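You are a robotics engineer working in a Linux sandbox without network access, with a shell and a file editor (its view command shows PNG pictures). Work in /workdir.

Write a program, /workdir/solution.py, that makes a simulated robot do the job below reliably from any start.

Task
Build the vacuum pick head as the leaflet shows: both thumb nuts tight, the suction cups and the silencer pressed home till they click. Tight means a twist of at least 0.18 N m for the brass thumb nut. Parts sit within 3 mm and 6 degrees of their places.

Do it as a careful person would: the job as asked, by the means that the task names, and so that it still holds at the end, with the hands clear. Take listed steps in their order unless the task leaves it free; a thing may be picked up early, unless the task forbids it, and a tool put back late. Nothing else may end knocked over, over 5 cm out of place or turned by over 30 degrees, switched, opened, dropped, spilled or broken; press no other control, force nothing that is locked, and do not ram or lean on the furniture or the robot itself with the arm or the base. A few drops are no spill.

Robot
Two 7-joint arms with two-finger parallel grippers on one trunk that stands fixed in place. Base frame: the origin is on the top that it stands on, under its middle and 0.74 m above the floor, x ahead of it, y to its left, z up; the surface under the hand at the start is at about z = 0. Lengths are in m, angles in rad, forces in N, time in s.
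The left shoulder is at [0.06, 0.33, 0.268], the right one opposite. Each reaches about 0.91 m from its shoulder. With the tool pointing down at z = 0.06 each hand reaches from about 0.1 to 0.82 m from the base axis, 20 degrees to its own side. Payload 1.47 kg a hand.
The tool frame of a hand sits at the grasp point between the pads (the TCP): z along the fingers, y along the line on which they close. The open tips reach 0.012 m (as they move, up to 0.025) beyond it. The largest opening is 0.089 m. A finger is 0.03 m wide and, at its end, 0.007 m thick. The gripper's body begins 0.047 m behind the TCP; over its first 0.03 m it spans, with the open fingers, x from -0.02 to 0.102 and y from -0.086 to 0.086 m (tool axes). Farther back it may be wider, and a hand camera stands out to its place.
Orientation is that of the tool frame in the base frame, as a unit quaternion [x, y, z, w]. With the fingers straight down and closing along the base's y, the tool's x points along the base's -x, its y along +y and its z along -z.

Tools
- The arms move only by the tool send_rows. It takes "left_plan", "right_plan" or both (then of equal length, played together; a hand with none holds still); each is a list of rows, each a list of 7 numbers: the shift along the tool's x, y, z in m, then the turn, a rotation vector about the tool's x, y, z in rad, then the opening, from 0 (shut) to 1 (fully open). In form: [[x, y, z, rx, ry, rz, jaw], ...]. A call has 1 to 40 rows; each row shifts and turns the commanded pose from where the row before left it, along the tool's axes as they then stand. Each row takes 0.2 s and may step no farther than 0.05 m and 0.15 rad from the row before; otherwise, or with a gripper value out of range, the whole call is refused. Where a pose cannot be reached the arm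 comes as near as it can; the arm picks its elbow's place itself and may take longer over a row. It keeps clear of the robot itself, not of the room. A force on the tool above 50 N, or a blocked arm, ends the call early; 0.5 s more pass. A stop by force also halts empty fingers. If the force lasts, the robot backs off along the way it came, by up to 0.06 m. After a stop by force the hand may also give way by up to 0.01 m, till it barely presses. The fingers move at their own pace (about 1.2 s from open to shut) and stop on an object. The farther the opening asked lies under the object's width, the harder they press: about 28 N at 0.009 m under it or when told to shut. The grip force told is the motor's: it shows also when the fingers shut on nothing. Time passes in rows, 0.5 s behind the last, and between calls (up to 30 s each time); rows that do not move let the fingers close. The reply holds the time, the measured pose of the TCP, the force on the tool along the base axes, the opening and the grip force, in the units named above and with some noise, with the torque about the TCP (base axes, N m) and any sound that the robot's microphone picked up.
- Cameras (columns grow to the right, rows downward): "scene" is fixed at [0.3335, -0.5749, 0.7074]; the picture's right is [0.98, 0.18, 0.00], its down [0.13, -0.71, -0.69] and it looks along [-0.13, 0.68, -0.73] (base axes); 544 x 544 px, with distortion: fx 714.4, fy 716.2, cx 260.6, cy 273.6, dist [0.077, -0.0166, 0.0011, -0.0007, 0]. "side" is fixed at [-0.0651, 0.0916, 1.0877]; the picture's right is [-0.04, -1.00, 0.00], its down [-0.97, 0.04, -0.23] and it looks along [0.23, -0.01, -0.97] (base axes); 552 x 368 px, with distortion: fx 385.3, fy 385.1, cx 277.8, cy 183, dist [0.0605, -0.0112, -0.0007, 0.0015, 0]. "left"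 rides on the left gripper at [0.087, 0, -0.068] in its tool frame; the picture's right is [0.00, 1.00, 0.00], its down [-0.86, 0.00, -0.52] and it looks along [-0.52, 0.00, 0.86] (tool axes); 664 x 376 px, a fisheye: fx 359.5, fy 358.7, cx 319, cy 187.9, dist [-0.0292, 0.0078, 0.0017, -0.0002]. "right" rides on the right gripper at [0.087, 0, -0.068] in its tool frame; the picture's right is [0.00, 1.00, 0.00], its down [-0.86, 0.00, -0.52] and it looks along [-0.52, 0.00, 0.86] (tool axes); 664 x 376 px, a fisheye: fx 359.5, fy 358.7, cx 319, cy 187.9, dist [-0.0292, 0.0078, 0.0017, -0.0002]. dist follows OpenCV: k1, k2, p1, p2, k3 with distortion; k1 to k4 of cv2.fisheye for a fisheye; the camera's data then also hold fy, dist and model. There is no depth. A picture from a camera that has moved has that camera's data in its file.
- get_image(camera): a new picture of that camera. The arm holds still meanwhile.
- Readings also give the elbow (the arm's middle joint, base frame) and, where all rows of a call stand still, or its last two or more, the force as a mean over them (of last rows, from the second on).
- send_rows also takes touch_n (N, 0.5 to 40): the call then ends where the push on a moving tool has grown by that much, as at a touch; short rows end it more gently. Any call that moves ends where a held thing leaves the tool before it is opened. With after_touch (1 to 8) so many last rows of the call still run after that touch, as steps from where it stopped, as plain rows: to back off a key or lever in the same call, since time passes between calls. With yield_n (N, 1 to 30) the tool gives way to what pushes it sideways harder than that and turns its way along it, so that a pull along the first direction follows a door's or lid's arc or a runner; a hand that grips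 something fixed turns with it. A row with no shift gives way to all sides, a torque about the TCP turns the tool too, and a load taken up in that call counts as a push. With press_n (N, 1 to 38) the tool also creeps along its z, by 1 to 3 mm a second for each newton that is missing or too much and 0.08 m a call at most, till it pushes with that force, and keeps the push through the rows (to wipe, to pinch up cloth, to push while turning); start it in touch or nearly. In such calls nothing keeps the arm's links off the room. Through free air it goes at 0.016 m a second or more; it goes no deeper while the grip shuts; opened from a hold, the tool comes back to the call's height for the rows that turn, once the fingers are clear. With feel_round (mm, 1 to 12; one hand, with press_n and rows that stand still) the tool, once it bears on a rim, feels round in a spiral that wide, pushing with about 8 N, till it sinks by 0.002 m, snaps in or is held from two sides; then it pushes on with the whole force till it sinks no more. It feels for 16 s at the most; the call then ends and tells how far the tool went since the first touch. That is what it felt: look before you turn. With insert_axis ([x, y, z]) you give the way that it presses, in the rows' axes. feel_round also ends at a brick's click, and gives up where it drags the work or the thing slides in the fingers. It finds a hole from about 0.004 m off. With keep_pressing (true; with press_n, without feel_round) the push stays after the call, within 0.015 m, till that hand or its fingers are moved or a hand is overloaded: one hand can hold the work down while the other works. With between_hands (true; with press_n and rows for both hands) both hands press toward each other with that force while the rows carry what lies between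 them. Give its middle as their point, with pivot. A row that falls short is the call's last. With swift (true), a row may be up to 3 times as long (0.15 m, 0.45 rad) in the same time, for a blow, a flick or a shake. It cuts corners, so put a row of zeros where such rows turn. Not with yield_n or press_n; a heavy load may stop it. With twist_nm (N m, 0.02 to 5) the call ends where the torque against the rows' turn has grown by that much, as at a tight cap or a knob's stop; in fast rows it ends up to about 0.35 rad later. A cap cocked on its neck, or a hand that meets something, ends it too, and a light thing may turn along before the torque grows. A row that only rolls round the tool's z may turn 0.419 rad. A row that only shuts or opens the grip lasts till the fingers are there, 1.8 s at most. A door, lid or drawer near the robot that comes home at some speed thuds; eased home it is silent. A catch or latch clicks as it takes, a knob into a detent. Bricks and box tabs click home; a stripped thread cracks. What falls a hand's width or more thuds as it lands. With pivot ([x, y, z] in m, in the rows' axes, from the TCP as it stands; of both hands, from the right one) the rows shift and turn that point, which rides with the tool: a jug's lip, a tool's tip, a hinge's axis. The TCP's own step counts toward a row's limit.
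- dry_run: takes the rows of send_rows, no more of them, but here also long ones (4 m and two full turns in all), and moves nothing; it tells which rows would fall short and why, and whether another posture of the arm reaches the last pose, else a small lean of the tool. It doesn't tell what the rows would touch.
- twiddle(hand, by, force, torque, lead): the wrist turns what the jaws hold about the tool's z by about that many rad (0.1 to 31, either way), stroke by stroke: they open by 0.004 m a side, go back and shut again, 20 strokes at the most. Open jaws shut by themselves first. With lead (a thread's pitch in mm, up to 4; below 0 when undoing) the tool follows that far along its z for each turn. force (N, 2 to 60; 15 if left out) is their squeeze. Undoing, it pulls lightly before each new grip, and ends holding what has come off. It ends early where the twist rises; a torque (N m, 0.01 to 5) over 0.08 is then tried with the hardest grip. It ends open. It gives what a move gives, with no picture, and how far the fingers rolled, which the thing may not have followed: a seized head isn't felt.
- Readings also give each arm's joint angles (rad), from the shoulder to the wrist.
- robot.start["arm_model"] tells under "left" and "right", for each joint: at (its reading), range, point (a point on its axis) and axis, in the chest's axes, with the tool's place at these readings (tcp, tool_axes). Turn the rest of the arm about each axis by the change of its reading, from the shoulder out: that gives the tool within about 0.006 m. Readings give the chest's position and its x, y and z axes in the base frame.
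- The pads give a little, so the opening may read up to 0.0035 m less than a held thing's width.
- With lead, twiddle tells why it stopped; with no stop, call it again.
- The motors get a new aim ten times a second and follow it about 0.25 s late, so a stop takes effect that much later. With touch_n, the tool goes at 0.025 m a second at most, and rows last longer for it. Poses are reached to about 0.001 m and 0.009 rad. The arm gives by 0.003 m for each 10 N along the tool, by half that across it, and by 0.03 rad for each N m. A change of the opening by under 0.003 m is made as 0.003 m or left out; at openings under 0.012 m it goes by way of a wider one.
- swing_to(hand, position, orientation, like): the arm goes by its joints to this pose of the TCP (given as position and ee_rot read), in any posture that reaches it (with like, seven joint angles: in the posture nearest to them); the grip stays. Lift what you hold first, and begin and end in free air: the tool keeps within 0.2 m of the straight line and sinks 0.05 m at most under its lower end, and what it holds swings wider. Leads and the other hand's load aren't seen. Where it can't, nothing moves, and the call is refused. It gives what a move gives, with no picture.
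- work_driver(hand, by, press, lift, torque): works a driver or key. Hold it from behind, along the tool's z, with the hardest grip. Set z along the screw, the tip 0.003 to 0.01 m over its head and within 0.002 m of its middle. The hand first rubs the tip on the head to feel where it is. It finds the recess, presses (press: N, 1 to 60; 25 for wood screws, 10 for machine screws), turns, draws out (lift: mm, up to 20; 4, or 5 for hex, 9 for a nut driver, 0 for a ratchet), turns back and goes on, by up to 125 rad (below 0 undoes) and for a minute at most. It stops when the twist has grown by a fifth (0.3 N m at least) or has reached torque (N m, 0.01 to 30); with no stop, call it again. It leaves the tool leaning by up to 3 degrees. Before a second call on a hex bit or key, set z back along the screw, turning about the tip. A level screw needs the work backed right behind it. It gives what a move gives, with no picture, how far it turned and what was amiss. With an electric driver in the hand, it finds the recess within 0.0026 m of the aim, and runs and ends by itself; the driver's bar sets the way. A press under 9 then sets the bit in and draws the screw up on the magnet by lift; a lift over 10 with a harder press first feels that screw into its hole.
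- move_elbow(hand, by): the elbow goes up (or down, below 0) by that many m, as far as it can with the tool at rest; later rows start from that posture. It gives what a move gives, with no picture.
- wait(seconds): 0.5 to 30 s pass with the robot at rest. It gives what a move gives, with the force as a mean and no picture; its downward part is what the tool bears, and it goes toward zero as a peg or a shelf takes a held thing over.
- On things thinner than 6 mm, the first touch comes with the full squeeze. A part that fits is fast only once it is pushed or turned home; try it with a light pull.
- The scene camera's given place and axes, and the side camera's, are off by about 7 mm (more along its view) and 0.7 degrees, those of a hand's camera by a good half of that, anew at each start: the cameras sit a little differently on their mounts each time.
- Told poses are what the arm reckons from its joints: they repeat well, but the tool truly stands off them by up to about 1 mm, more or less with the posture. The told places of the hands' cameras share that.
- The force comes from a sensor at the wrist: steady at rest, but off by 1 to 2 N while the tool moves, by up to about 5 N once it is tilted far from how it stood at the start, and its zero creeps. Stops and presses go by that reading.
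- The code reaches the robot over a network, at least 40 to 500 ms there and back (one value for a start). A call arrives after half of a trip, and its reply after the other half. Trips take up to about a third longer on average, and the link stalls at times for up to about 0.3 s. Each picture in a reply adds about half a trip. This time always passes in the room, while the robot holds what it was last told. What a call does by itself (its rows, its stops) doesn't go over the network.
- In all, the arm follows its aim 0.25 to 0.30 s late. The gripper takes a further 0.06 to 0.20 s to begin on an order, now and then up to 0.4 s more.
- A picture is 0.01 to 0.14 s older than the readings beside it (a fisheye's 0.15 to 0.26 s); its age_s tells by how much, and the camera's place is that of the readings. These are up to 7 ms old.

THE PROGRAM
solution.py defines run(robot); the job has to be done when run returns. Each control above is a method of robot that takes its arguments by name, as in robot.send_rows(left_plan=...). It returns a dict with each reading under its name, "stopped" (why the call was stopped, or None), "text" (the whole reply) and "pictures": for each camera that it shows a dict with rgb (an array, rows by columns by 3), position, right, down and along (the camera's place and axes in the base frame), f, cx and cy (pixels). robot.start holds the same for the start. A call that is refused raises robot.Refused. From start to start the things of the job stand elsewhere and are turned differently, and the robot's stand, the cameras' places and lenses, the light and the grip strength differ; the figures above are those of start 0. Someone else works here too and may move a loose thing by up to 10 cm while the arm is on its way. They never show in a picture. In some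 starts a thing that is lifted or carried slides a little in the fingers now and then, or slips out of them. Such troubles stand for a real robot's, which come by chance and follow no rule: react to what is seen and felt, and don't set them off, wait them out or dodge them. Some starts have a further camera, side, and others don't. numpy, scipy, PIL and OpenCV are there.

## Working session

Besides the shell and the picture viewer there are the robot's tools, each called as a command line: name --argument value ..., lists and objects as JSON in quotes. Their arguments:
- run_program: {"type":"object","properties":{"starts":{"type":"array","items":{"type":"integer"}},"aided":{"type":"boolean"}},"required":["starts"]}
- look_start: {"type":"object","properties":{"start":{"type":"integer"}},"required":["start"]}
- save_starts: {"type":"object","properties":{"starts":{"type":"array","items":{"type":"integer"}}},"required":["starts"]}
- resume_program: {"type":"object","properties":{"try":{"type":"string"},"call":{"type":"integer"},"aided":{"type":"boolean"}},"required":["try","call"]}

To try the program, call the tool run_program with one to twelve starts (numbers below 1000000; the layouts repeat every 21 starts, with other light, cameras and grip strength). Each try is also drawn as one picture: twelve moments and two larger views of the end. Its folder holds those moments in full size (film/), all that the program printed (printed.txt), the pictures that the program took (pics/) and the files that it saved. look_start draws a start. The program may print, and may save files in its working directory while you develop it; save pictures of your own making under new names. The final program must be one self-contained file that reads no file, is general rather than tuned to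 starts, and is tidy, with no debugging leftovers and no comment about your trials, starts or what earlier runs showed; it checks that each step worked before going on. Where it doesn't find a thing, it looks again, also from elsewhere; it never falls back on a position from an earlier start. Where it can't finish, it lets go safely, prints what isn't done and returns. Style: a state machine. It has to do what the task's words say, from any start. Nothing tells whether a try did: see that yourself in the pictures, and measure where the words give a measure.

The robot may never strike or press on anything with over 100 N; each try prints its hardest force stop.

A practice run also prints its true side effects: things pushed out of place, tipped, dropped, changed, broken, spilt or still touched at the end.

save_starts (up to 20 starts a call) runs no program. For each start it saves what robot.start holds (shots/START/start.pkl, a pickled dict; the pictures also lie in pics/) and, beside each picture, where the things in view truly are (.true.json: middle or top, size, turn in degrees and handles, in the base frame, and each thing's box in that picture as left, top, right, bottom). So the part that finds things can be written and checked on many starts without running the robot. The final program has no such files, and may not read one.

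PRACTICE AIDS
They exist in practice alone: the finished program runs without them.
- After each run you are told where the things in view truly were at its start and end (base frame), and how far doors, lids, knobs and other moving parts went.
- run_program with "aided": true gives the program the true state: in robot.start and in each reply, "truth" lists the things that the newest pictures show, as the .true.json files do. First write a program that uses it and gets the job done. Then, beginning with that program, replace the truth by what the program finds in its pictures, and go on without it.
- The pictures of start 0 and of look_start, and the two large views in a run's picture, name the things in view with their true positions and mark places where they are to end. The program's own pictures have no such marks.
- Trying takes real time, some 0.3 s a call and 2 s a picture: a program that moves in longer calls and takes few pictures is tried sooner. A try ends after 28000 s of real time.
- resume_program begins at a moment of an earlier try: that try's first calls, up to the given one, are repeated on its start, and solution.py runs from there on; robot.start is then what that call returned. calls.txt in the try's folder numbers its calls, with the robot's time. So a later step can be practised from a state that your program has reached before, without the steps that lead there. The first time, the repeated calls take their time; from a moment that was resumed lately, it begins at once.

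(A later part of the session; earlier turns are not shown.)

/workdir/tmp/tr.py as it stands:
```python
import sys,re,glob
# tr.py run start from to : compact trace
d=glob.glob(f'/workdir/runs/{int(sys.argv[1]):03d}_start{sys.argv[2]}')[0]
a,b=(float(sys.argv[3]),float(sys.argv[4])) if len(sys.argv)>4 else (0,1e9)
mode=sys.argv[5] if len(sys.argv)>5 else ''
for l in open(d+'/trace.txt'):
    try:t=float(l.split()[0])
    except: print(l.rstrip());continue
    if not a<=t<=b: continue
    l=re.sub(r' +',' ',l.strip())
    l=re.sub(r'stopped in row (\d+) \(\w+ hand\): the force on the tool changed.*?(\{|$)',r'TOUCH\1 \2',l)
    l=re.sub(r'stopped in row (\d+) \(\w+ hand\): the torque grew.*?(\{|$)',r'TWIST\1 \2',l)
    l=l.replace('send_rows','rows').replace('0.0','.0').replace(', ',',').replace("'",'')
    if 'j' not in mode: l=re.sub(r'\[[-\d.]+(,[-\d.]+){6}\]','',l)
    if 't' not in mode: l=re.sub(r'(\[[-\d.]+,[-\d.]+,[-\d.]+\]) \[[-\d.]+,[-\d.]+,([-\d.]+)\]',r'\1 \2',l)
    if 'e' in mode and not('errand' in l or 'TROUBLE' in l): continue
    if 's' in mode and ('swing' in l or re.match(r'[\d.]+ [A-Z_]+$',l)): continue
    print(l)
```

run_program --starts '[159,160,161,162,163,164,165,166,167,168,169,170]' --aided true

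```text
start 159: the program ran to its end; ended at 683 s after 433 calls; force stops 0; side effects: none; picture: runs/030_start159/film.png
truly, at the start (base frame, m): sintered filter middle [0.303, 0.26, 0.007], turned 119.0 degrees; hard gasket middle [0.232, -0.056, 0.016], turned 117.0 degrees; cup plate middle [0.14, -0.071, 0.024], turned 96.0 degrees; brass thumb nut middle [0.116, 0.178, 0.008], turned -121.0 degrees; brass thumb nut middle [0.291, 0.633, 0.008], turned 129.0 degrees; suction cup middle [0.149, 0.541, 0.007], turned -71.0 degrees; suction cup middle [0.335, 0.336, 0.012], turned 89.0 degrees; suction cup middle [0.314, 0.48, 0.012], turned -29.0 degrees; suction cup middle [0.322, 0.558, 0.012], turned -153.0 degrees; suction cup middle [0.292, 0.42, 0.012], turned 135.0 degrees; plug-in silencer middle [0.029, 0.665, 0.02], turned 113.0 degrees; peg board middle [0.105, 0.623, 0.011], turned 90.0 degrees; plate rest middle [0.192, -0.077, 0.007], turned 117.0 degrees
truly, at the end (base frame, m): sintered filter middle [0.273, 0.104, 0.021], turned 105.0 degrees; hard gasket middle [0.272, 0.103, 0.026], turned 105.0 degrees; cup plate middle [0.271, 0.103, 0.038], turned 105.0 degrees; brass thumb nut middle [0.247, 0.198, 0.044], turned -154.0 degrees; brass thumb nut middle [0.297, 0.01, 0.044], turned 94.0 degrees; suction cup middle [0.284, 0.055, 0.052], turned 150.0 degrees; suction cup middle [0.259, 0.151, 0.052], turned 59.0 degrees; suction cup middle [0.271, 0.103, 0.052], turned -104.0 degrees; suction cup middle [0.278, 0.079, 0.052], turned 118.0 degrees; suction cup middle [0.265, 0.127, 0.052], turned 134.0 degrees; plug-in silencer middle [0.309, -0.037, 0.035], turned 54.0 degrees; pick head leaflet middle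 [-0.15, 0.383, 0.133], turned 94.0 degrees
The pick head is built.
clock 682.7 pictures 50 cpu 41

start 160: the program ran to its end; ended at 382 s after 191 calls; force stops 0; side effects: none; picture: runs/030_start160/film.png
truly, at the start (base frame, m): sintered filter middle [0.06, -0.496, 0.007], turned 52.0 degrees; hard gasket middle [0.11, 0.109, 0.016], turned -81.0 degrees; cup plate middle [0.231, 0.167, 0.023], turned -92.0 degrees; brass thumb nut middle [0.26, -0.169, 0.008], turned 9.0 degrees; brass thumb nut middle [0.33, -0.378, 0.008], turned 5.0 degrees; suction cup middle [-0.011, -0.219, 0.012], turned -82.0 degrees; suction cup middle [0.105, -0.234, 0.012], turned -57.0 degrees; suction cup middle [0.146, -0.415, 0.012], turned 83.0 degrees; suction cup middle [0.301, -0.537, 0.012], turned -148.0 degrees; suction cup middle [0.265, -0.634, 0.012], turned -96.0 degrees; plug-in silencer middle [0.302, -0.612, 0.02], turned 57.0 degrees; pick head leaflet middle [0.468, -0.187, 0.133], turned -90.0 degrees; vacuum manifold middle [0.16, -0.166, 0.024], turned -90.0 degrees; plate rest middle [0.154, 0.116, 0.007], turned -81.0 degrees; peg board middle [0.232, -0.5, 0.011], turned -90.0 degrees
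truly, at the end (base frame, m): sintered filter middle [0.06, -0.496, 0.007], turned 52.0 degrees; hard gasket middle [0.18, -0.121, 0.002], turned -90.0 degrees; cup plate middle [0.343, 0.3, 0.01], turned -1.0 degrees; brass thumb nut middle [0.26, -0.169, 0.008], turned 9.0 degrees; brass thumb nut middle [0.33, -0.378, 0.008], turned 5.0 degrees; suction cup middle [-0.011, -0.219, 0.012], turned -82.0 degrees; suction cup middle [0.105, -0.234, 0.012], turned -57.0 degrees; suction cup middle [0.146, -0.415, 0.012], turned 83.0 degrees; suction cup middle [0.301, -0.537, 0.012], turned -148.0 degrees; suction cup middle [0.265, -0.634, 0.012], turned -96.0 degrees; plug-in silencer middle [0.302, -0.612, 0.02], turned 57.0 degrees
[182 p17] CHOOSE: the filter does not show clearly
[196 p19] CHOOSE: the filter does not show clearly
[210 p21] CHOOSE: the filter does not show clearly
[219 p23] CHOOSE: the filter does not show clearly
[245 p25] CHOOSE: the filter does not show clearly
[258 p27] CHOOSE: the filter does not show clearly
[268 p29] CHOOSE: the filter does not show clearly
[273 p30] APPROACH: no grasp stands up to a closer look
[284 p32] CHOOSE: the filter does not show clearly
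[303 p35] CHOOSE: the filter does not show clearly
[316 p37] CHOOSE: the filter does not show clearly
[330 p39] CHOOSE: the filter does not show clearly
[345 p41] CHOOSE: the filter does not show clearly
[369 p43] CHOOSE: the filter does not show clearly
[374 p44] APPROACH: no grasp stands up to a closer look
Not done: filter in its pocket, gasket over the studs, cup plate over the studs, thumb nut 1 tight, thumb nut 2 tight, suction cup 1 clicked home, suction cup 2 clicked home, suction cup 3 clicked home, suction cup 4 clicked home, suction cup 5 clicked home, silencer clicked home
clock 382.1 pictures 45 cpu 93

start 161: the program ran to its end; ended at 816 s after 484 calls; force stops 0; side effects: none; picture: runs/030_start161/film.png
truly, at the start (base frame, m): sintered filter middle [0.208, 0.076, 0.007], turned -121.0 degrees; hard gasket middle [0.286, -0.48, 0.016], turned 98.0 degrees; cup plate middle [0.196, -0.492, 0.024], turned 98.0 degrees; brass thumb nut middle [0.032, -0.136, 0.008], turned 113.0 degrees; brass thumb nut middle [0.26, -0.045, 0.008], turned 4.0 degrees; suction cup middle [0.165, -0.021, 0.012], turned 132.0 degrees; suction cup middle [0.282, -0.215, 0.012], turned -89.0 degrees; suction cup middle [0.016, 0.104, 0.012], turned 21.0 degrees; suction cup middle [0.14, 0.137, 0.012], turned -147.0 degrees; suction cup middle [0.3, 0.008, 0.012], turned 55.0 degrees; plug-in silencer middle [0.171, 0.214, 0.02], turned -117.0 degrees; plate rest middle [0.241, -0.486, 0.007], turned 98.0 degrees; peg board middle [0.1, 0.125, 0.011], turned 90.0 degrees; vacuum manifold middle [0.19, -0.184, 0.024], turned 90.0 degrees
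truly, at the end (base frame, m): sintered filter middle [0.126, -0.647, 0.021], turned 164.0 degrees; hard gasket middle [0.126, -0.645, 0.026], turned -16.0 degrees; cup plate middle [0.125, -0.645, 0.038], turned 164.0 degrees; brass thumb nut middle [0.032, -0.619, 0.044], turned -161.0 degrees; brass thumb nut middle [0.219, -0.672, 0.044], turned -14.0 degrees; suction cup middle [0.149, -0.652, 0.052], turned 88.0 degrees; suction cup middle [0.077, -0.631, 0.052], turned -179.0 degrees; suction cup middle [0.125, -0.645, 0.052], turned 153.0 degrees; suction cup middle [0.101, -0.638, 0.052], turned -148.0 degrees; suction cup middle [0.174, -0.659, 0.052], turned -36.0 degrees; plug-in silencer middle [-0.015, -0.606, 0.035], turned -117.0 degrees; dispenser pump middle [0.065, 0.76, 0.064], turned 90.0 degrees
[483 p28] GRASP: the fingers shut on 0.0000 m instead of the suction cup
[589 p37] CARRY: the manifold does not show clearly
The pick head is built.
clock 816.0 pictures 55 cpu 66

start 162: the program ran to its end; ended at 861 s after 512 calls; force stops 0; side effects: none; picture: runs/030_start162/film.png
truly, at the start (base frame, m): sintered filter middle [0.173, -0.43, 0.007], turned -105.0 degrees; hard gasket middle [0.18, 0.347, 0.016], turned -91.0 degrees; cup plate middle [0.331, 0.389, 0.017], turned -89.0 degrees; brass thumb nut middle [0.082, -0.053, 0.008], turned -32.0 degrees; brass thumb nut middle [0.054, -0.225, 0.008], turned -63.0 degrees; suction cup middle [0.216, -0.268, 0.012], turned 141.0 degrees; suction cup middle [0.294, -0.322, 0.012], turned 36.0 degrees; suction cup middle [0.272, -0.016, 0.012], turned -107.0 degrees; suction cup middle [0.297, -0.093, 0.012], turned 91.0 degrees; suction cup middle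 [0.009, -0.112, 0.012], turned -158.0 degrees; plug-in silencer middle [0.089, -0.151, 0.02], turned -79.0 degrees; pick head leaflet middle [0.503, -0.035, 0.133], turned -80.0 degrees; peg board middle [0.25, -0.275, 0.011], turned -90.0 degrees; vacuum manifold middle [0.16, 0.034, 0.024], turned -90.0 degrees
truly, at the end (base frame, m): sintered filter middle [0.201, 0.065, 0.021], turned -91.0 degrees; hard gasket middle [0.2, 0.066, 0.026], turned 90.0 degrees; cup plate middle [0.2, 0.066, 0.038], turned -90.0 degrees; brass thumb nut middle [0.202, 0.162, 0.044], turned -30.0 degrees; brass thumb nut middle [0.2, -0.032, 0.044], turned -84.0 degrees; suction cup middle [0.2, 0.041, 0.052], turned -140.0 degrees; suction cup middle [0.2, 0.016, 0.052], turned 126.0 degrees; suction cup middle [0.2, 0.116, 0.052], turned -77.0 degrees; suction cup middle [0.2, 0.091, 0.052], turned 121.0 degrees; suction cup middle [0.2, 0.066, 0.052], turned -99.0 degrees; plug-in silencer middle [0.2, -0.081, 0.035], turned -64.0 degrees
The pick head is built.
clock 861.0 pictures 55 cpu 69

start 163: the program ran to its end; ended at 869 s after 566 calls; force stops 0; side effects: none; picture: runs/030_start163/film.png
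truly, at the start (base frame, m): sintered filter middle [0.121, -0.716, 0.007], turned 48.0 degrees; hard gasket middle [0.129, 0.064, 0.016], turned -97.0 degrees; cup plate middle [0.238, 0.085, 0.024], turned 86.0 degrees; brass thumb nut middle [0.059, -0.246, 0.008], turned -69.0 degrees; brass thumb nut middle [0.116, -0.562, 0.008], turned 72.0 degrees; suction cup middle [0.114, -0.25, 0.012], turned -13.0 degrees; suction cup middle [0.211, -0.717, 0.012], turned 39.0 degrees; suction cup middle [0.229, -0.716, 0.012], turned 97.0 degrees; suction cup middle [0.336, -0.683, 0.012], turned -23.0 degrees; suction cup middle [0.043, -0.647, 0.012], turned -44.0 degrees; plug-in silencer middle [0.058, -0.496, 0.02], turned -152.0 degrees; pick head leaflet middle [0.429, -0.135, 0.133], turned -103.0 degrees; peg board middle [0.243, -0.547, 0.011], turned -98.0 degrees; plate rest middle [0.173, 0.059, 0.007], turned -97.0 degrees
truly, at the end (base frame, m): sintered filter middle [0.32, 0.155, 0.021], turned 90.0 degrees; hard gasket middle [0.32, 0.154, 0.026], turned -90.0 degrees; cup plate middle [0.32, 0.154, 0.038], turned 90.0 degrees; brass thumb nut middle [0.32, 0.251, 0.044], turned -165.0 degrees; brass thumb nut middle [0.32, 0.057, 0.044], turned 127.0 degrees; suction cup middle [0.32, 0.104, 0.052], turned 47.0 degrees; suction cup middle [0.32, 0.179, 0.052], turned -34.0 degrees; suction cup middle [0.32, 0.204, 0.052], turned -29.0 degrees; suction cup middle [0.32, 0.129, 0.052], turned 16.0 degrees; suction cup middle [0.32, 0.154, 0.052], turned 45.0 degrees; plug-in silencer middle [0.321, 0.3, 0.035], turned -90.0 degrees
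[132 p14] CARRY: the filter does not show in the fingers as it should
[321 p25] INSPECT: no way is found to bring a thumb nut to its seat
[328 p26] INSPECT: no way is found to bring a thumb nut to its seat
[334 p27] INSPECT: no way is found to bring a thumb nut to its seat
[342 p28] INSPECT: no way is found to bring a thumb nut to its seat
The pick head is built.
clock 868.9 pictures 68 cpu 72

start 164: the program ran to its end; ended at 715 s after 501 calls; force stops 0; side effects: none; picture: runs/030_start164/film.png
truly, at the start (base frame, m): sintered filter middle [0.217, 0.207, 0.007], turned 95.0 degrees; hard gasket middle [0.058, 0.548, 0.016], turned -63.0 degrees; cup plate middle [0.171, 0.628, 0.021], turned -58.0 degrees; brass thumb nut middle [0.157, -0.087, 0.008], turned 115.0 degrees; brass thumb nut middle [0.386, -0.162, 0.008], turned 24.0 degrees; suction cup middle [0.247, 0.3, 0.012], turned -128.0 degrees; suction cup middle [0.267, 0.101, 0.012], turned 180.0 degrees; suction cup middle [0.312, 0.056, 0.012], turned -114.0 degrees; suction cup middle [0.267, 0.197, 0.012], turned 151.0 degrees; suction cup middle [0.009, -0.146, 0.012], turned -179.0 degrees; plug-in silencer middle [0.343, -0.041, 0.02], turned 167.0 degrees; pick head leaflet middle [0.404, 0.306, 0.133], turned -90.0 degrees; peg board middle [0.25, -0.075, 0.011], turned -90.0 degrees; plate rest middle [0.098, 0.568, 0.007], turned -63.0 degrees; vacuum manifold middle [0.16, 0.235, 0.024], turned -90.0 degrees
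truly, at the end (base frame, m): sintered filter middle [0.319, -0.194, 0.021], turned 90.0 degrees; hard gasket middle [0.318, -0.194, 0.026], turned -90.0 degrees; cup plate middle [0.319, -0.194, 0.038], turned -90.0 degrees; brass thumb nut middle [0.319, -0.29, 0.044], turned 172.0 degrees; brass thumb nut middle [0.319, -0.096, 0.044], turned -16.0 degrees; suction cup middle [0.319, -0.244, 0.052], turned 8.0 degrees; suction cup middle [0.319, -0.194, 0.052], turned -150.0 degrees; suction cup middle [0.319, -0.169, 0.052], turned -112.0 degrees; suction cup middle [0.319, -0.219, 0.052], turned -179.0 degrees; suction cup middle [0.319, -0.144, 0.052], turned -120.0 degrees; plug-in silencer middle [0.32, -0.339, 0.035], turned -177.0 degrees
The pick head is built.
clock 715.2 pictures 46 cpu 40

start 165: the program ran to its end; ended at 760 s after 543 calls; force stops 0; side effects: none; picture: runs/030_start165/film.png
truly, at the start (base frame, m): sintered filter middle [0.45, -0.193, 0.007], turned 113.0 degrees; hard gasket middle [0.095, 0.542, 0.016], turned -95.0 degrees; cup plate middle [0.27, 0.508, 0.01], turned -87.0 degrees; brass thumb nut middle [0.086, 0.222, 0.008], turned 91.0 degrees; brass thumb nut middle [0.164, -0.101, 0.008], turned 30.0 degrees; suction cup middle [-0.017, -0.119, 0.012], turned 3.0 degrees; suction cup middle [0.044, 0.088, 0.012], turned -28.0 degrees; suction cup middle [0.228, 0.278, 0.012], turned -9.0 degrees; suction cup middle [0.171, -0.021, 0.012], turned -114.0 degrees; suction cup middle [0.326, 0.057, 0.012], turned 81.0 degrees; plug-in silencer middle [0.1, -0.023, 0.02], turned 155.0 degrees; pick head leaflet middle [0.47, 0.157, 0.133], turned -94.0 degrees; peg board middle [0.25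, -0.075, 0.011], turned -90.0 degrees; vacuum manifold middle [0.16, 0.235, 0.024], turned -90.0 degrees
truly, at the end (base frame, m): sintered filter middle [0.354, -0.195, 0.021], turned -75.0 degrees; hard gasket middle [0.353, -0.196, 0.026], turned 105.0 degrees; cup plate middle [0.354, -0.196, 0.038], turned 105.0 degrees; brass thumb nut middle [0.378, -0.289, 0.044], turned -97.0 degrees; brass thumb nut middle [0.328, -0.101, 0.044], turned 27.0 degrees; suction cup middle [0.354, -0.196, 0.052], turned -29.0 degrees; suction cup middle [0.36, -0.22, 0.052], turned -59.0 degrees; suction cup middle [0.367, -0.244, 0.052], turned 83.0 degrees; suction cup middle [0.34, -0.148, 0.052], turned -144.0 degrees; suction cup middle [0.347, -0.172, 0.052], turned 65.0 degrees; plug-in silencer middle [0.39, -0.336, 0.035], turned -116.0 degrees
[116 p13] CARRY: the manifold does not show clearly
The pick head is built.
clock 760.3 pictures 49 cpu 55

start 166: the program ran to its end; ended at 300 s after 166 calls; force stops 0; side effects: none; picture: runs/030_start166/film.png
truly, at the start (base frame, m): sintered filter middle [0.087, 0.634, 0.007], turned -84.0 degrees; hard gasket middle [0.201, -0.105, 0.016], turned 100.0 degrees; cup plate middle [0.327, -0.041, 0.01], turned -83.0 degrees; brass thumb nut middle [-0.008, 0.186, 0.008], turned -156.0 degrees; brass thumb nut middle [0.261, 0.318, 0.008], turned -152.0 degrees; suction cup middle [0.317, 0.614, 0.012], turned 86.0 degrees; suction cup middle [0.247, 0.659, 0.012], turned 94.0 degrees; suction cup middle [0.003, 0.231, 0.012], turned -161.0 degrees; suction cup middle [0.173, 0.637, 0.028], turned 31.0 degrees; suction cup middle [0.137, 0.67, 0.012], turned -82.0 degrees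; plug-in silencer middle [0.025, 0.516, 0.02], turned 133.0 degrees; peg board middle [0.186, 0.576, 0.011], turned 87.0 degrees; vacuum manifold middle [0.19, 0.215, 0.024], turned 90.0 degrees; plate rest middle [0.157, -0.113, 0.007], turned 100.0 degrees
truly, at the end (base frame, m): sintered filter middle [0.249, 0.14, 0.021], turned -120.0 degrees; hard gasket middle [0.249, 0.14, 0.026], turned 60.0 degrees; cup plate middle [0.249, 0.139, 0.038], turned -120.0 degrees; brass thumb nut middle [-0.008, 0.186, 0.008], turned -156.0 degrees; brass thumb nut middle [0.261, 0.318, 0.008], turned -152.0 degrees; suction cup middle [0.317, 0.614, 0.012], turned 86.0 degrees; suction cup middle [0.247, 0.659, 0.012], turned 94.0 degrees; suction cup middle [0.003, 0.231, 0.012], turned -161.0 degrees; suction cup middle [0.173, 0.637, 0.028], turned 31.0 degrees; suction cup middle [0.137, 0.67, 0.012], turned -82.0 degrees; plug-in silencer middle [0.025, 0.516, 0.02], turned 133.0 degrees
[175 p19] APPROACH: there is no free way for the arm
[183 p20] APPROACH: there is no free way for the arm
[191 p21] APPROACH: there is no free way for the arm
[199 p22] APPROACH: there is no free way for the arm
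[206 p23] APPROACH: there is no free way for the arm
[214 p24] APPROACH: there is no free way for the arm
[222 p25] APPROACH: there is no free way for the arm
[230 p26] APPROACH: no grasp stands up to a closer look
[238 p27] APPROACH: there is no free way for the arm
[246 p28] APPROACH: there is no free way for the arm
[254 p29] APPROACH: there is no free way for the arm
[263 p30] APPROACH: there is no free way for the arm
[272 p31] APPROACH: there is no free way for the arm
[281 p32] APPROACH: there is no free way for the arm
[289 p33] APPROACH: there is no free way for the arm
Not done: thumb nut 1 tight, thumb nut 2 tight, suction cup 1 clicked home, suction cup 2 clicked home, suction cup 3 clicked home, suction cup 4 clicked home, suction cup 5 clicked home, silencer clicked home
clock 300.0 pictures 34 cpu 113

start 167: the program ran to its end; ended at 685 s after 458 calls; force stops 0; side effects: none; picture: runs/030_start167/film.png
truly, at the start (base frame, m): sintered filter middle [0.022, 0.106, 0.007], turned 147.0 degrees; hard gasket middle [0.121, 0.598, 0.016], turned -103.0 degrees; cup plate middle [0.205, 0.616, 0.024], turned 72.0 degrees; brass thumb nut middle [0.113, -0.19, 0.008], turned 50.0 degrees; brass thumb nut middle [0.211, -0.242, 0.008], turned -116.0 degrees; suction cup middle [0.158, -0.006, 0.012], turned -26.0 degrees; suction cup middle [0.293, 0.236, 0.012], turned 40.0 degrees; suction cup middle [0.329, 0.048, 0.012], turned -47.0 degrees; suction cup middle [0.057, 0.074, 0.025], turned 161.0 degrees; suction cup middle [0.261, 0.077, 0.028], turned -10.0 degrees; plug-in silencer middle [0.062, -0.072, 0.02], turned 146.0 degrees; pick head leaflet middle [0.515, 0.168, 0.133], turned -89.0 degrees; peg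 board middle [0.269, -0.021, 0.011], turned -92.0 degrees; plate rest middle [0.164, 0.588, 0.007], turned -103.0 degrees; vacuum manifold middle [0.16, 0.234, 0.024], turned -90.0 degrees
truly, at the end (base frame, m): sintered filter middle [0.336, -0.111, 0.021], turned 91.0 degrees; hard gasket middle [0.337, -0.111, 0.026], turned 91.0 degrees; cup plate middle [0.337, -0.111, 0.038], turned -89.0 degrees; brass thumb nut middle [0.338, -0.207, 0.044], turned 73.0 degrees; brass thumb nut middle [0.335, -0.013, 0.044], turned -89.0 degrees; suction cup middle [0.337, -0.111, 0.052], turned -42.0 degrees; suction cup middle [0.338, -0.161, 0.052], turned -35.0 degrees; suction cup middle [0.336, -0.061, 0.052], turned -76.0 degrees; suction cup middle [0.337, -0.136, 0.052], turned 165.0 degrees; suction cup middle [0.337, -0.086, 0.052], turned -40.0 degrees; plug-in silencer middle [0.338, -0.256, 0.035], turned -122.0 degrees
The pick head is built.
clock 685.1 pictures 50 cpu 49

start 168: the program ran to its end; ended at 784 s after 529 calls; force stops 0; side effects: none; picture: runs/030_start168/film.png
truly, at the start (base frame, m): sintered filter middle [0.086, 0.188, 0.007], turned 98.0 degrees; hard gasket middle [0.146, 0.509, 0.016], turned -104.0 degrees; cup plate middle [0.284, 0.415, 0.017], turned 62.0 degrees; brass thumb nut middle [0.329, -0.019, 0.008], turned -9.0 degrees; brass thumb nut middle [0.071, 0.05, 0.008], turned 70.0 degrees; suction cup middle [0.009, 0.226, 0.012], turned 172.0 degrees; suction cup middle [0.343, -0.138, 0.012], turned 131.0 degrees; suction cup middle [0.281, 0.267, 0.012], turned 166.0 degrees; suction cup middle [0.159, -0.252, 0.012], turned 103.0 degrees; suction cup middle [0.091, 0.023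, 0.007], turned 29.0 degrees; plug-in silencer middle [0.079, -0.158, 0.02], turned -20.0 degrees; pick head leaflet middle [0.482, 0.109, 0.133], turned -94.0 degrees; peg board middle [0.25, -0.075, 0.011], turned -90.0 degrees; plate rest middle [0.19, 0.498, 0.007], turned -104.0 degrees; vacuum manifold middle [0.16, 0.235, 0.024], turned -90.0 degrees
truly, at the end (base frame, m): sintered filter middle [0.264, 0.158, 0.021], turned -151.0 degrees; hard gasket middle [0.263, 0.158, 0.026], turned -151.0 degrees; cup plate middle [0.262, 0.158, 0.038], turned 29.0 degrees; brass thumb nut middle [0.348, 0.204, 0.044], turned -15.0 degrees; brass thumb nut middle [0.178, 0.111, 0.044], turned 126.0 degrees; suction cup middle [0.284, 0.17, 0.052], turned 110.0 degrees; suction cup middle [0.262, 0.158, 0.052], turned 160.0 degrees; suction cup middle [0.306, 0.182, 0.052], turned 164.0 degrees; suction cup middle [0.241, 0.146, 0.052], turned 116.0 degrees; suction cup middle [0.219, 0.134, 0.052], turned -4.0 degrees; plug-in silencer middle [0.135, 0.087, 0.035], turned 25.0 degrees
The pick head is built.
clock 784.0 pictures 59 cpu 71

start 169: the program ran to its end; ended at 850 s after 517 calls; force stops 0; side effects: none; picture: runs/030_start169/film.png
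truly, at the start (base frame, m): sintered filter middle [0.029, -0.634, 0.007], turned 47.0 degrees; hard gasket middle [0.211, 0.042, 0.016], turned -73.0 degrees; cup plate middle [0.265, 0.109, 0.022], turned 120.0 degrees; brass thumb nut middle [0.059, -0.444, 0.008], turned -12.0 degrees; brass thumb nut middle [0.083, -0.497, 0.008], turned 74.0 degrees; suction cup middle [0.251, -0.654, 0.012], turned -31.0 degrees; suction cup middle [0.101, -0.222, 0.012], turned -8.0 degrees; suction cup middle [0.117, -0.672, 0.012], turned 9.0 degrees; suction cup middle [0.331, -0.317, 0.012], turned 12.0 degrees; suction cup middle [0.082, -0.615, 0.012], turned -77.0 degrees; plug-in silencer middle [0.22, -0.302, 0.02], turned -167.0 degrees; pick head leaflet middle [0.516, -0.243, 0.133], turned -93.0 degrees; peg board middle [0.217, -0.632, 0.011], turned -97.0 degrees; plate rest middle [0.254, 0.055, 0.007], turned -73.0 degrees; vacuum manifold middle [0.16, -0.266, 0.024], turned -90.0 degrees
truly, at the end (base frame, m): sintered filter middle [0.267, -0.141, 0.021], turned -180.0 degrees; hard gasket middle [0.266, -0.14, 0.026], turned -180.0 degrees; cup plate middle [0.266, -0.14, 0.038], turned -180.0 degrees; brass thumb nut middle [0.363, -0.14, 0.044], turned 14.0 degrees; brass thumb nut middle [0.169, -0.141, 0.044], turned 80.0 degrees; suction cup middle [0.266, -0.14, 0.052], turned -32.0 degrees; suction cup middle [0.316, -0.14, 0.052], turned -51.0 degrees; suction cup middle [0.216, -0.14, 0.052], turned 174.0 degrees; suction cup middle [0.291, -0.14, 0.052], turned 13.0 degrees; suction cup middle [0.241, -0.14, 0.052], turned 105.0 degrees; plug-in silencer middle [0.12, -0.141, 0.035], turned -137.0 degrees
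[62 p8] GRASP: the arm cannot go all the way down
[66 p9] GRASP: the arm cannot go all the way down
[166 p17] APPROACH: no grasp stands up to a closer look
[329 p30] RELEASE: the cup plate is not home
[394 p37] CARRY: the manifold does not show clearly
The pick head is built.
clock 850.0 pictures 63 cpu 139

start 170: the program ran to its end; ended at 1944 s after 1349 calls; force stops 0; side effects: none; picture: runs/030_start170/film.png
truly, at the start (base frame, m): sintered filter middle [0.128, -0.215, 0.007], turned -144.0 degrees; hard gasket middle [0.068, 0.528, 0.016], turned -72.0 degrees; cup plate middle [0.13, 0.606, 0.023], turned -85.0 degrees; brass thumb nut middle [0.377, -0.107, 0.008], turned 59.0 degrees; brass thumb nut middle [0.036, 0.186, 0.008], turned 118.0 degrees; suction cup middle [0.241, -0.233, 0.012], turned 48.0 degrees; suction cup middle [0.228, 0.153, 0.012], turned -111.0 degrees; suction cup middle [0.338, -0.191, 0.012], turned -91.0 degrees; suction cup middle [0.071, 0.107, 0.012], turned 89.0 degrees; suction cup middle [0.224, 0.204, 0.012], turned 138.0 degrees; plug-in silencer middle [0.197, 0.023, 0.02], turned 168.0 degrees; pick head leaflet middle [0.453, 0.262, 0.133], turned -78.0 degrees; peg board middle [0.25, -0.075, 0.011], turned -90.0 degrees; vacuum manifold middle [0.16, 0.234, 0.024], turned -90.0 degrees; plate rest middle [0.111, 0.543, 0.007], turned -72.0 degrees
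truly, at the end (base frame, m): sintered filter middle [0.446, -0.133, 0.021], turned -105.0 degrees; hard gasket middle [0.445, -0.132, 0.026], turned -105.0 degrees; cup plate middle [0.444, -0.133, 0.038], turned -105.0 degrees; brass thumb nut middle [0.47, -0.039, 0.044], turned 55.0 degrees; brass thumb nut middle [0.42, -0.226, 0.044], turned -38.0 degrees; suction cup middle [0.45, -0.109, 0.052], turned 32.0 degrees; suction cup middle [0.444, -0.133, 0.052], turned -171.0 degrees; suction cup middle [0.457, -0.085, 0.052], turned -61.0 degrees; suction cup middle [0.012, 0.256, 0.007], turned -21.0 degrees; suction cup middle [0.438, -0.157, 0.052], turned 63.0 degrees; plug-in silencer middle [0.197, 0.023, 0.02], turned 168.0 degrees
[1155 p38] GRASP: a move was cut short
[1306 p48] GRASP: the arm cannot go all the way down
[1344 p56] APPROACH: no grasp stands up to a closer look
[1350 p57] DRAG: the arm cannot go all the way down
[1504 p66] DRAG: the arm cannot go all the way down
[1513 p67] INSPECT: no way is found to bring a suction cup to its seat
[1530 p69] DRAG: the arm cannot go all the way down
[1632 p74] DRAG: the arm cannot go all the way down
[1640 p75] INSPECT: no way is found to bring a suction cup to its seat
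[1663 p77] GRASP: the arm cannot go all the way down
[1674 p79] DRAG: the arm cannot go all the way down
[1691 p80] INSPECT: no way is found to bring a suction cup to its seat
[1704 p82] DRAG: the arm cannot go all the way down
[1790 p86] INSPECT: no way is found to bring a suction cup to its seat
[1935 p93] APPROACH: no grasp stands up to a closer look
Not done: suction cup 5 clicked home, silencer clicked home
clock 1944.4 pictures 94 cpu 87
```

```bash
cd /workdir; cd tmp && python tr.py 030 160 0 400 e | head -70; cat sh.py; cat t35.py; cat t36.py
```

```text
51.6 errand left manifold att 0 -> aside cost 3.1 open .064 lean -0 [0.1602 -0.1648 .0281] [0.2200 -.0600 .0000] cpu 1.3
80.8 errand left manifold att 0 -> aside cost 0.5 open .064 lean 0 [0.1592 -0.1655 .0275] [0.3200 0.1000 .0000] cpu 1.2
104.8 errand left gasket att 0 -> aside cost 2.7 open .064 lean 0 [0.1095 0.1098 .0350] [0.4400 0.1800 .0000] cpu 4.4
113.3 errand left gasket att 0 -> aside cost 2.4 open .064 lean 0 [0.1093 0.1091 .0342] [0.1800 -0.1200 .0000] cpu 2.8
141.5 errand left cup plate att 0 -> aside cost 2.5 open .064 lean -12 [0.2275 0.1646 .0265] [0.3404 0.3000 .0092] cpu 3.5
148.9 errand left cup plate att 0 -> aside cost 2.1 open .064 lean -12 [0.2267 0.1648 .0271] [0.3404 0.3000 .0091] cpu 3.1
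174.0 errand left filter att 0 -> DRAG cost 0.9 open .030 lean 0 [0.1629 .0942 .0364] [0.2044 0.1220 .0001] cpu 1.9
181.7 TROUBLE CHOOSE the filter does not show clearly
187.1 errand left filter att 0 -> DRAG cost 1.6 open .030 lean 0 [0.1629 .0942 .0364] [0.2044 0.1220 .0001] cpu 2.1
195.8 TROUBLE CHOOSE the filter does not show clearly
201.3 errand left filter att 0 -> filter in its pocket cost 5.2 open .038 lean -30 [0.1676 .0635 .0324] [0.3251 0.1232 .0139] cpu 0.7
209.7 TROUBLE CHOOSE the filter does not show clearly
214.1 errand left filter att 0 -> filter in its pocket cost 5.5 open .038 lean -15 [0.1592 0.1180 .0312] [0.3248 0.1219 .0143] cpu 1.8
219.4 TROUBLE CHOOSE the filter does not show clearly
224.8 errand right filter att 0 -> filter in its pocket cost 6.4 open .038 lean -15 [0.1623 .0980 .0312] [0.3249 0.1223 .0141] cpu 2.2
245.2 TROUBLE CHOOSE the filter does not show clearly
250.1 errand right filter att 0 -> filter in its pocket cost 4.5 open .038 lean 0 [0.1628 .0942 .0282] [0.3269 0.1236 .0142] cpu 1.3
257.9 TROUBLE CHOOSE the filter does not show clearly
262.6 errand right filter att 0 -> filter in its pocket cost 5.4 open .038 lean 15 [0.1580 0.1257 .0312] [0.3269 0.1236 .0142] cpu 1.6
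268.1 TROUBLE CHOOSE the filter does not show clearly
273.4 errand right filter att 0 -> filter in its pocket cost 5.6 open .038 lean -0 [0.1671 .0665 .0282] [0.3269 0.1236 .0142] cpu 1.5
273.4 TROUBLE APPROACH no grasp stands up to a closer look
278.5 errand right filter att 0 -> filter in its pocket cost 5.6 open .038 lean 15 [0.1665 .0703 .0312] [0.3269 0.1236 .0142] cpu 1.5
283.7 TROUBLE CHOOSE the filter does not show clearly
288.5 errand right filter att 0 -> filter in its pocket cost 6.1 open .038 lean -0 [0.1586 0.1219 .0281] [0.3274 0.1232 .0141] cpu 1.4
296.6 errand right filter att 0 -> filter in its pocket cost 3.8 open .038 lean -15 [0.1876 .0477 .0312] [0.3264 0.1239 .0145] cpu 1.6
302.6 TROUBLE CHOOSE the filter does not show clearly
307.4 errand right filter att 0 -> filter in its pocket cost 4.3 open .038 lean 15 [0.1876 .0477 .0312] [0.3264 0.1239 .0145] cpu 1.8
315.6 TROUBLE CHOOSE the filter does not show clearly
320.6 errand right filter att 0 -> filter in its pocket cost 5.0 open .038 lean 15 [0.1800 .0466 .0312] [0.3264 0.1239 .0145] cpu 2.2
330.2 TROUBLE CHOOSE the filter does not show clearly
335.1 errand right filter att 0 -> filter in its pocket cost 5.6 open .038 lean 0 [0.2115 .0512 .0281] [0.3264 0.1239 .0145] cpu 2.6
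344.8 TROUBLE CHOOSE the filter does not show clearly
350.6 errand left filter att 0 -> filter in its pocket cost 6.0 open .038 lean -15 [0.1876 .0477 .0312] [0.3270 0.1231 .0140] cpu 2.7
369.1 TROUBLE CHOOSE the filter does not show clearly
373.6 errand left filter att 0 -> filter in its pocket cost 4.1 open .038 lean 15 [0.1876 .0477 .0312] [0.3270 0.1231 .0140] cpu 1.5
373.6 TROUBLE APPROACH no grasp stands up to a closer look
# sh.py run start i j k ... : overlays (after)
from lib import *
ims=[]
for a in sys.argv[1:]:
    run,s,idx=a.split(':');L=load(int(run),s);ims+=[shown(L,int(i)) for i in idx.split(',')]
sheet(ims,2)
# replay World.look on each logged picture from its 'before' state; report fresh things that disagree with truth, and near things that are not fresh
from lib import *
def check(w,v,l):
    o=[]
    for t in w.things:
        if not t.fresh: continue
        c=[x for x in l['truth'] if NAMES.get(x['name']) is t.kind]
        mid=carry(t.frame,(0,0,{MANIFOLD:.024,PLATE:.01,BOARD:.0105,REST:.007,EASEL:.133}.get(t.kind,t.kind.top/2)))
        far=np.linalg.norm(mid-v.eye);x=min(c,key=lambda x:np.linalg.norm(mid-x['centre']),default=None)
        if x is None or np.linalg.norm(mid-x['centre'])>.03:
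            if t.kind.round or x is not None: o.append('FALSE '+brief(t))
            continue
        e=mid-x['centre'];dt=np.degrees(np.arccos(np.clip(t.frame[2,2],-1,1)))-x['tilt']
        if np.linalg.norm(e)>max(.0025,.014*far) and t.kind is not EASEL or abs(dt)>8 and far<.3: o.append(f"{t.kind.name[:8]}@{far:.2f} e{(e*1e3).round().astype(int).tolist()} t{dt:.0f}/{x['tilt']}")
    return o
for a in sys.argv[2:]:
    s,*r=a.split(':');L=load(int(sys.argv[1]),s);n=0;t0=time.time()
    for i,l in enumerate(L):
        sn=l['before']
        if not sn or (r and str(i) not in r[0].split(',')): continue
        v=view_at(L,i);w=world_of(sn);held=[]
        if sn['held']:
            held=[unpack(sn['held'])];held[0].frame=v.tool@((l.get('after') or sn)['hold'])
        w.look(v,held);o=check(w,v,l);n+=1
        for t in w.things:
            far=np.linalg.norm(t.middle-v.eye)
            if not t.fresh and far<.24 and t.kind in PARTS and v.shows(carry(t.frame,[(0,0,t.kind.top)]),Solids.of(held)).all(): o.append('stale '+brief(t))
        if o or r: print(s,i,*o,*([brief(t) for t in w.things if t.fresh] if r else []))
        l['pic'].pop('rgb')
    print(s,n,'pictures',f'{(time.time()-t0)/n:.2f}s')
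# t36.py run:start:i:x,y ... zoom on a point: raw+overlay after replay | classes
from lib import *
ims=[];cache={}
for a in sys.argv[1:]:
    run,s,i,p=a.split(':');L=cache.setdefault((run,s),None) or load(int(run),s);cache[run,s]=L;i=int(i);sn=L[i]['before'];v=view_at(L,i);w=world_of(sn);held=[]
    if sn['held']: held=[unpack(sn['held'])];held[0].frame=v.tool@sn['hold']
    P=np.r_[[float(x)/1e3 for x in p.split(',')],.01][:3];w.look(v,held);c=v.project(P).round().astype(int);r=max(int(.028*360/np.linalg.norm(P-v.eye)),20)
    K=4;im=draw(v,[m for t in w.things if t.kind.round for m in t.placed()],K=K);cl=cv2.resize(classes(v),None,fx=K,fy=K,interpolation=0)
    cut=lambda im:cv2.resize(cv2.getRectSubPix(im,(2*r*K,2*r*K),tuple((c*K).astype(float))),(220,220),interpolation=cv2.INTER_AREA)
    o=np.vstack([cut(im),cut(cl)]);cv2.putText(o,f'{s}:{i}',(3,14),0,.5,(255,255,255),1);ims.append(o)
    print(s,i,f'{np.linalg.norm(P-v.eye):.2f}',[brief(t) for t in w.things if np.linalg.norm(t.middle-P)<.035])
sheet(ims,6)
```

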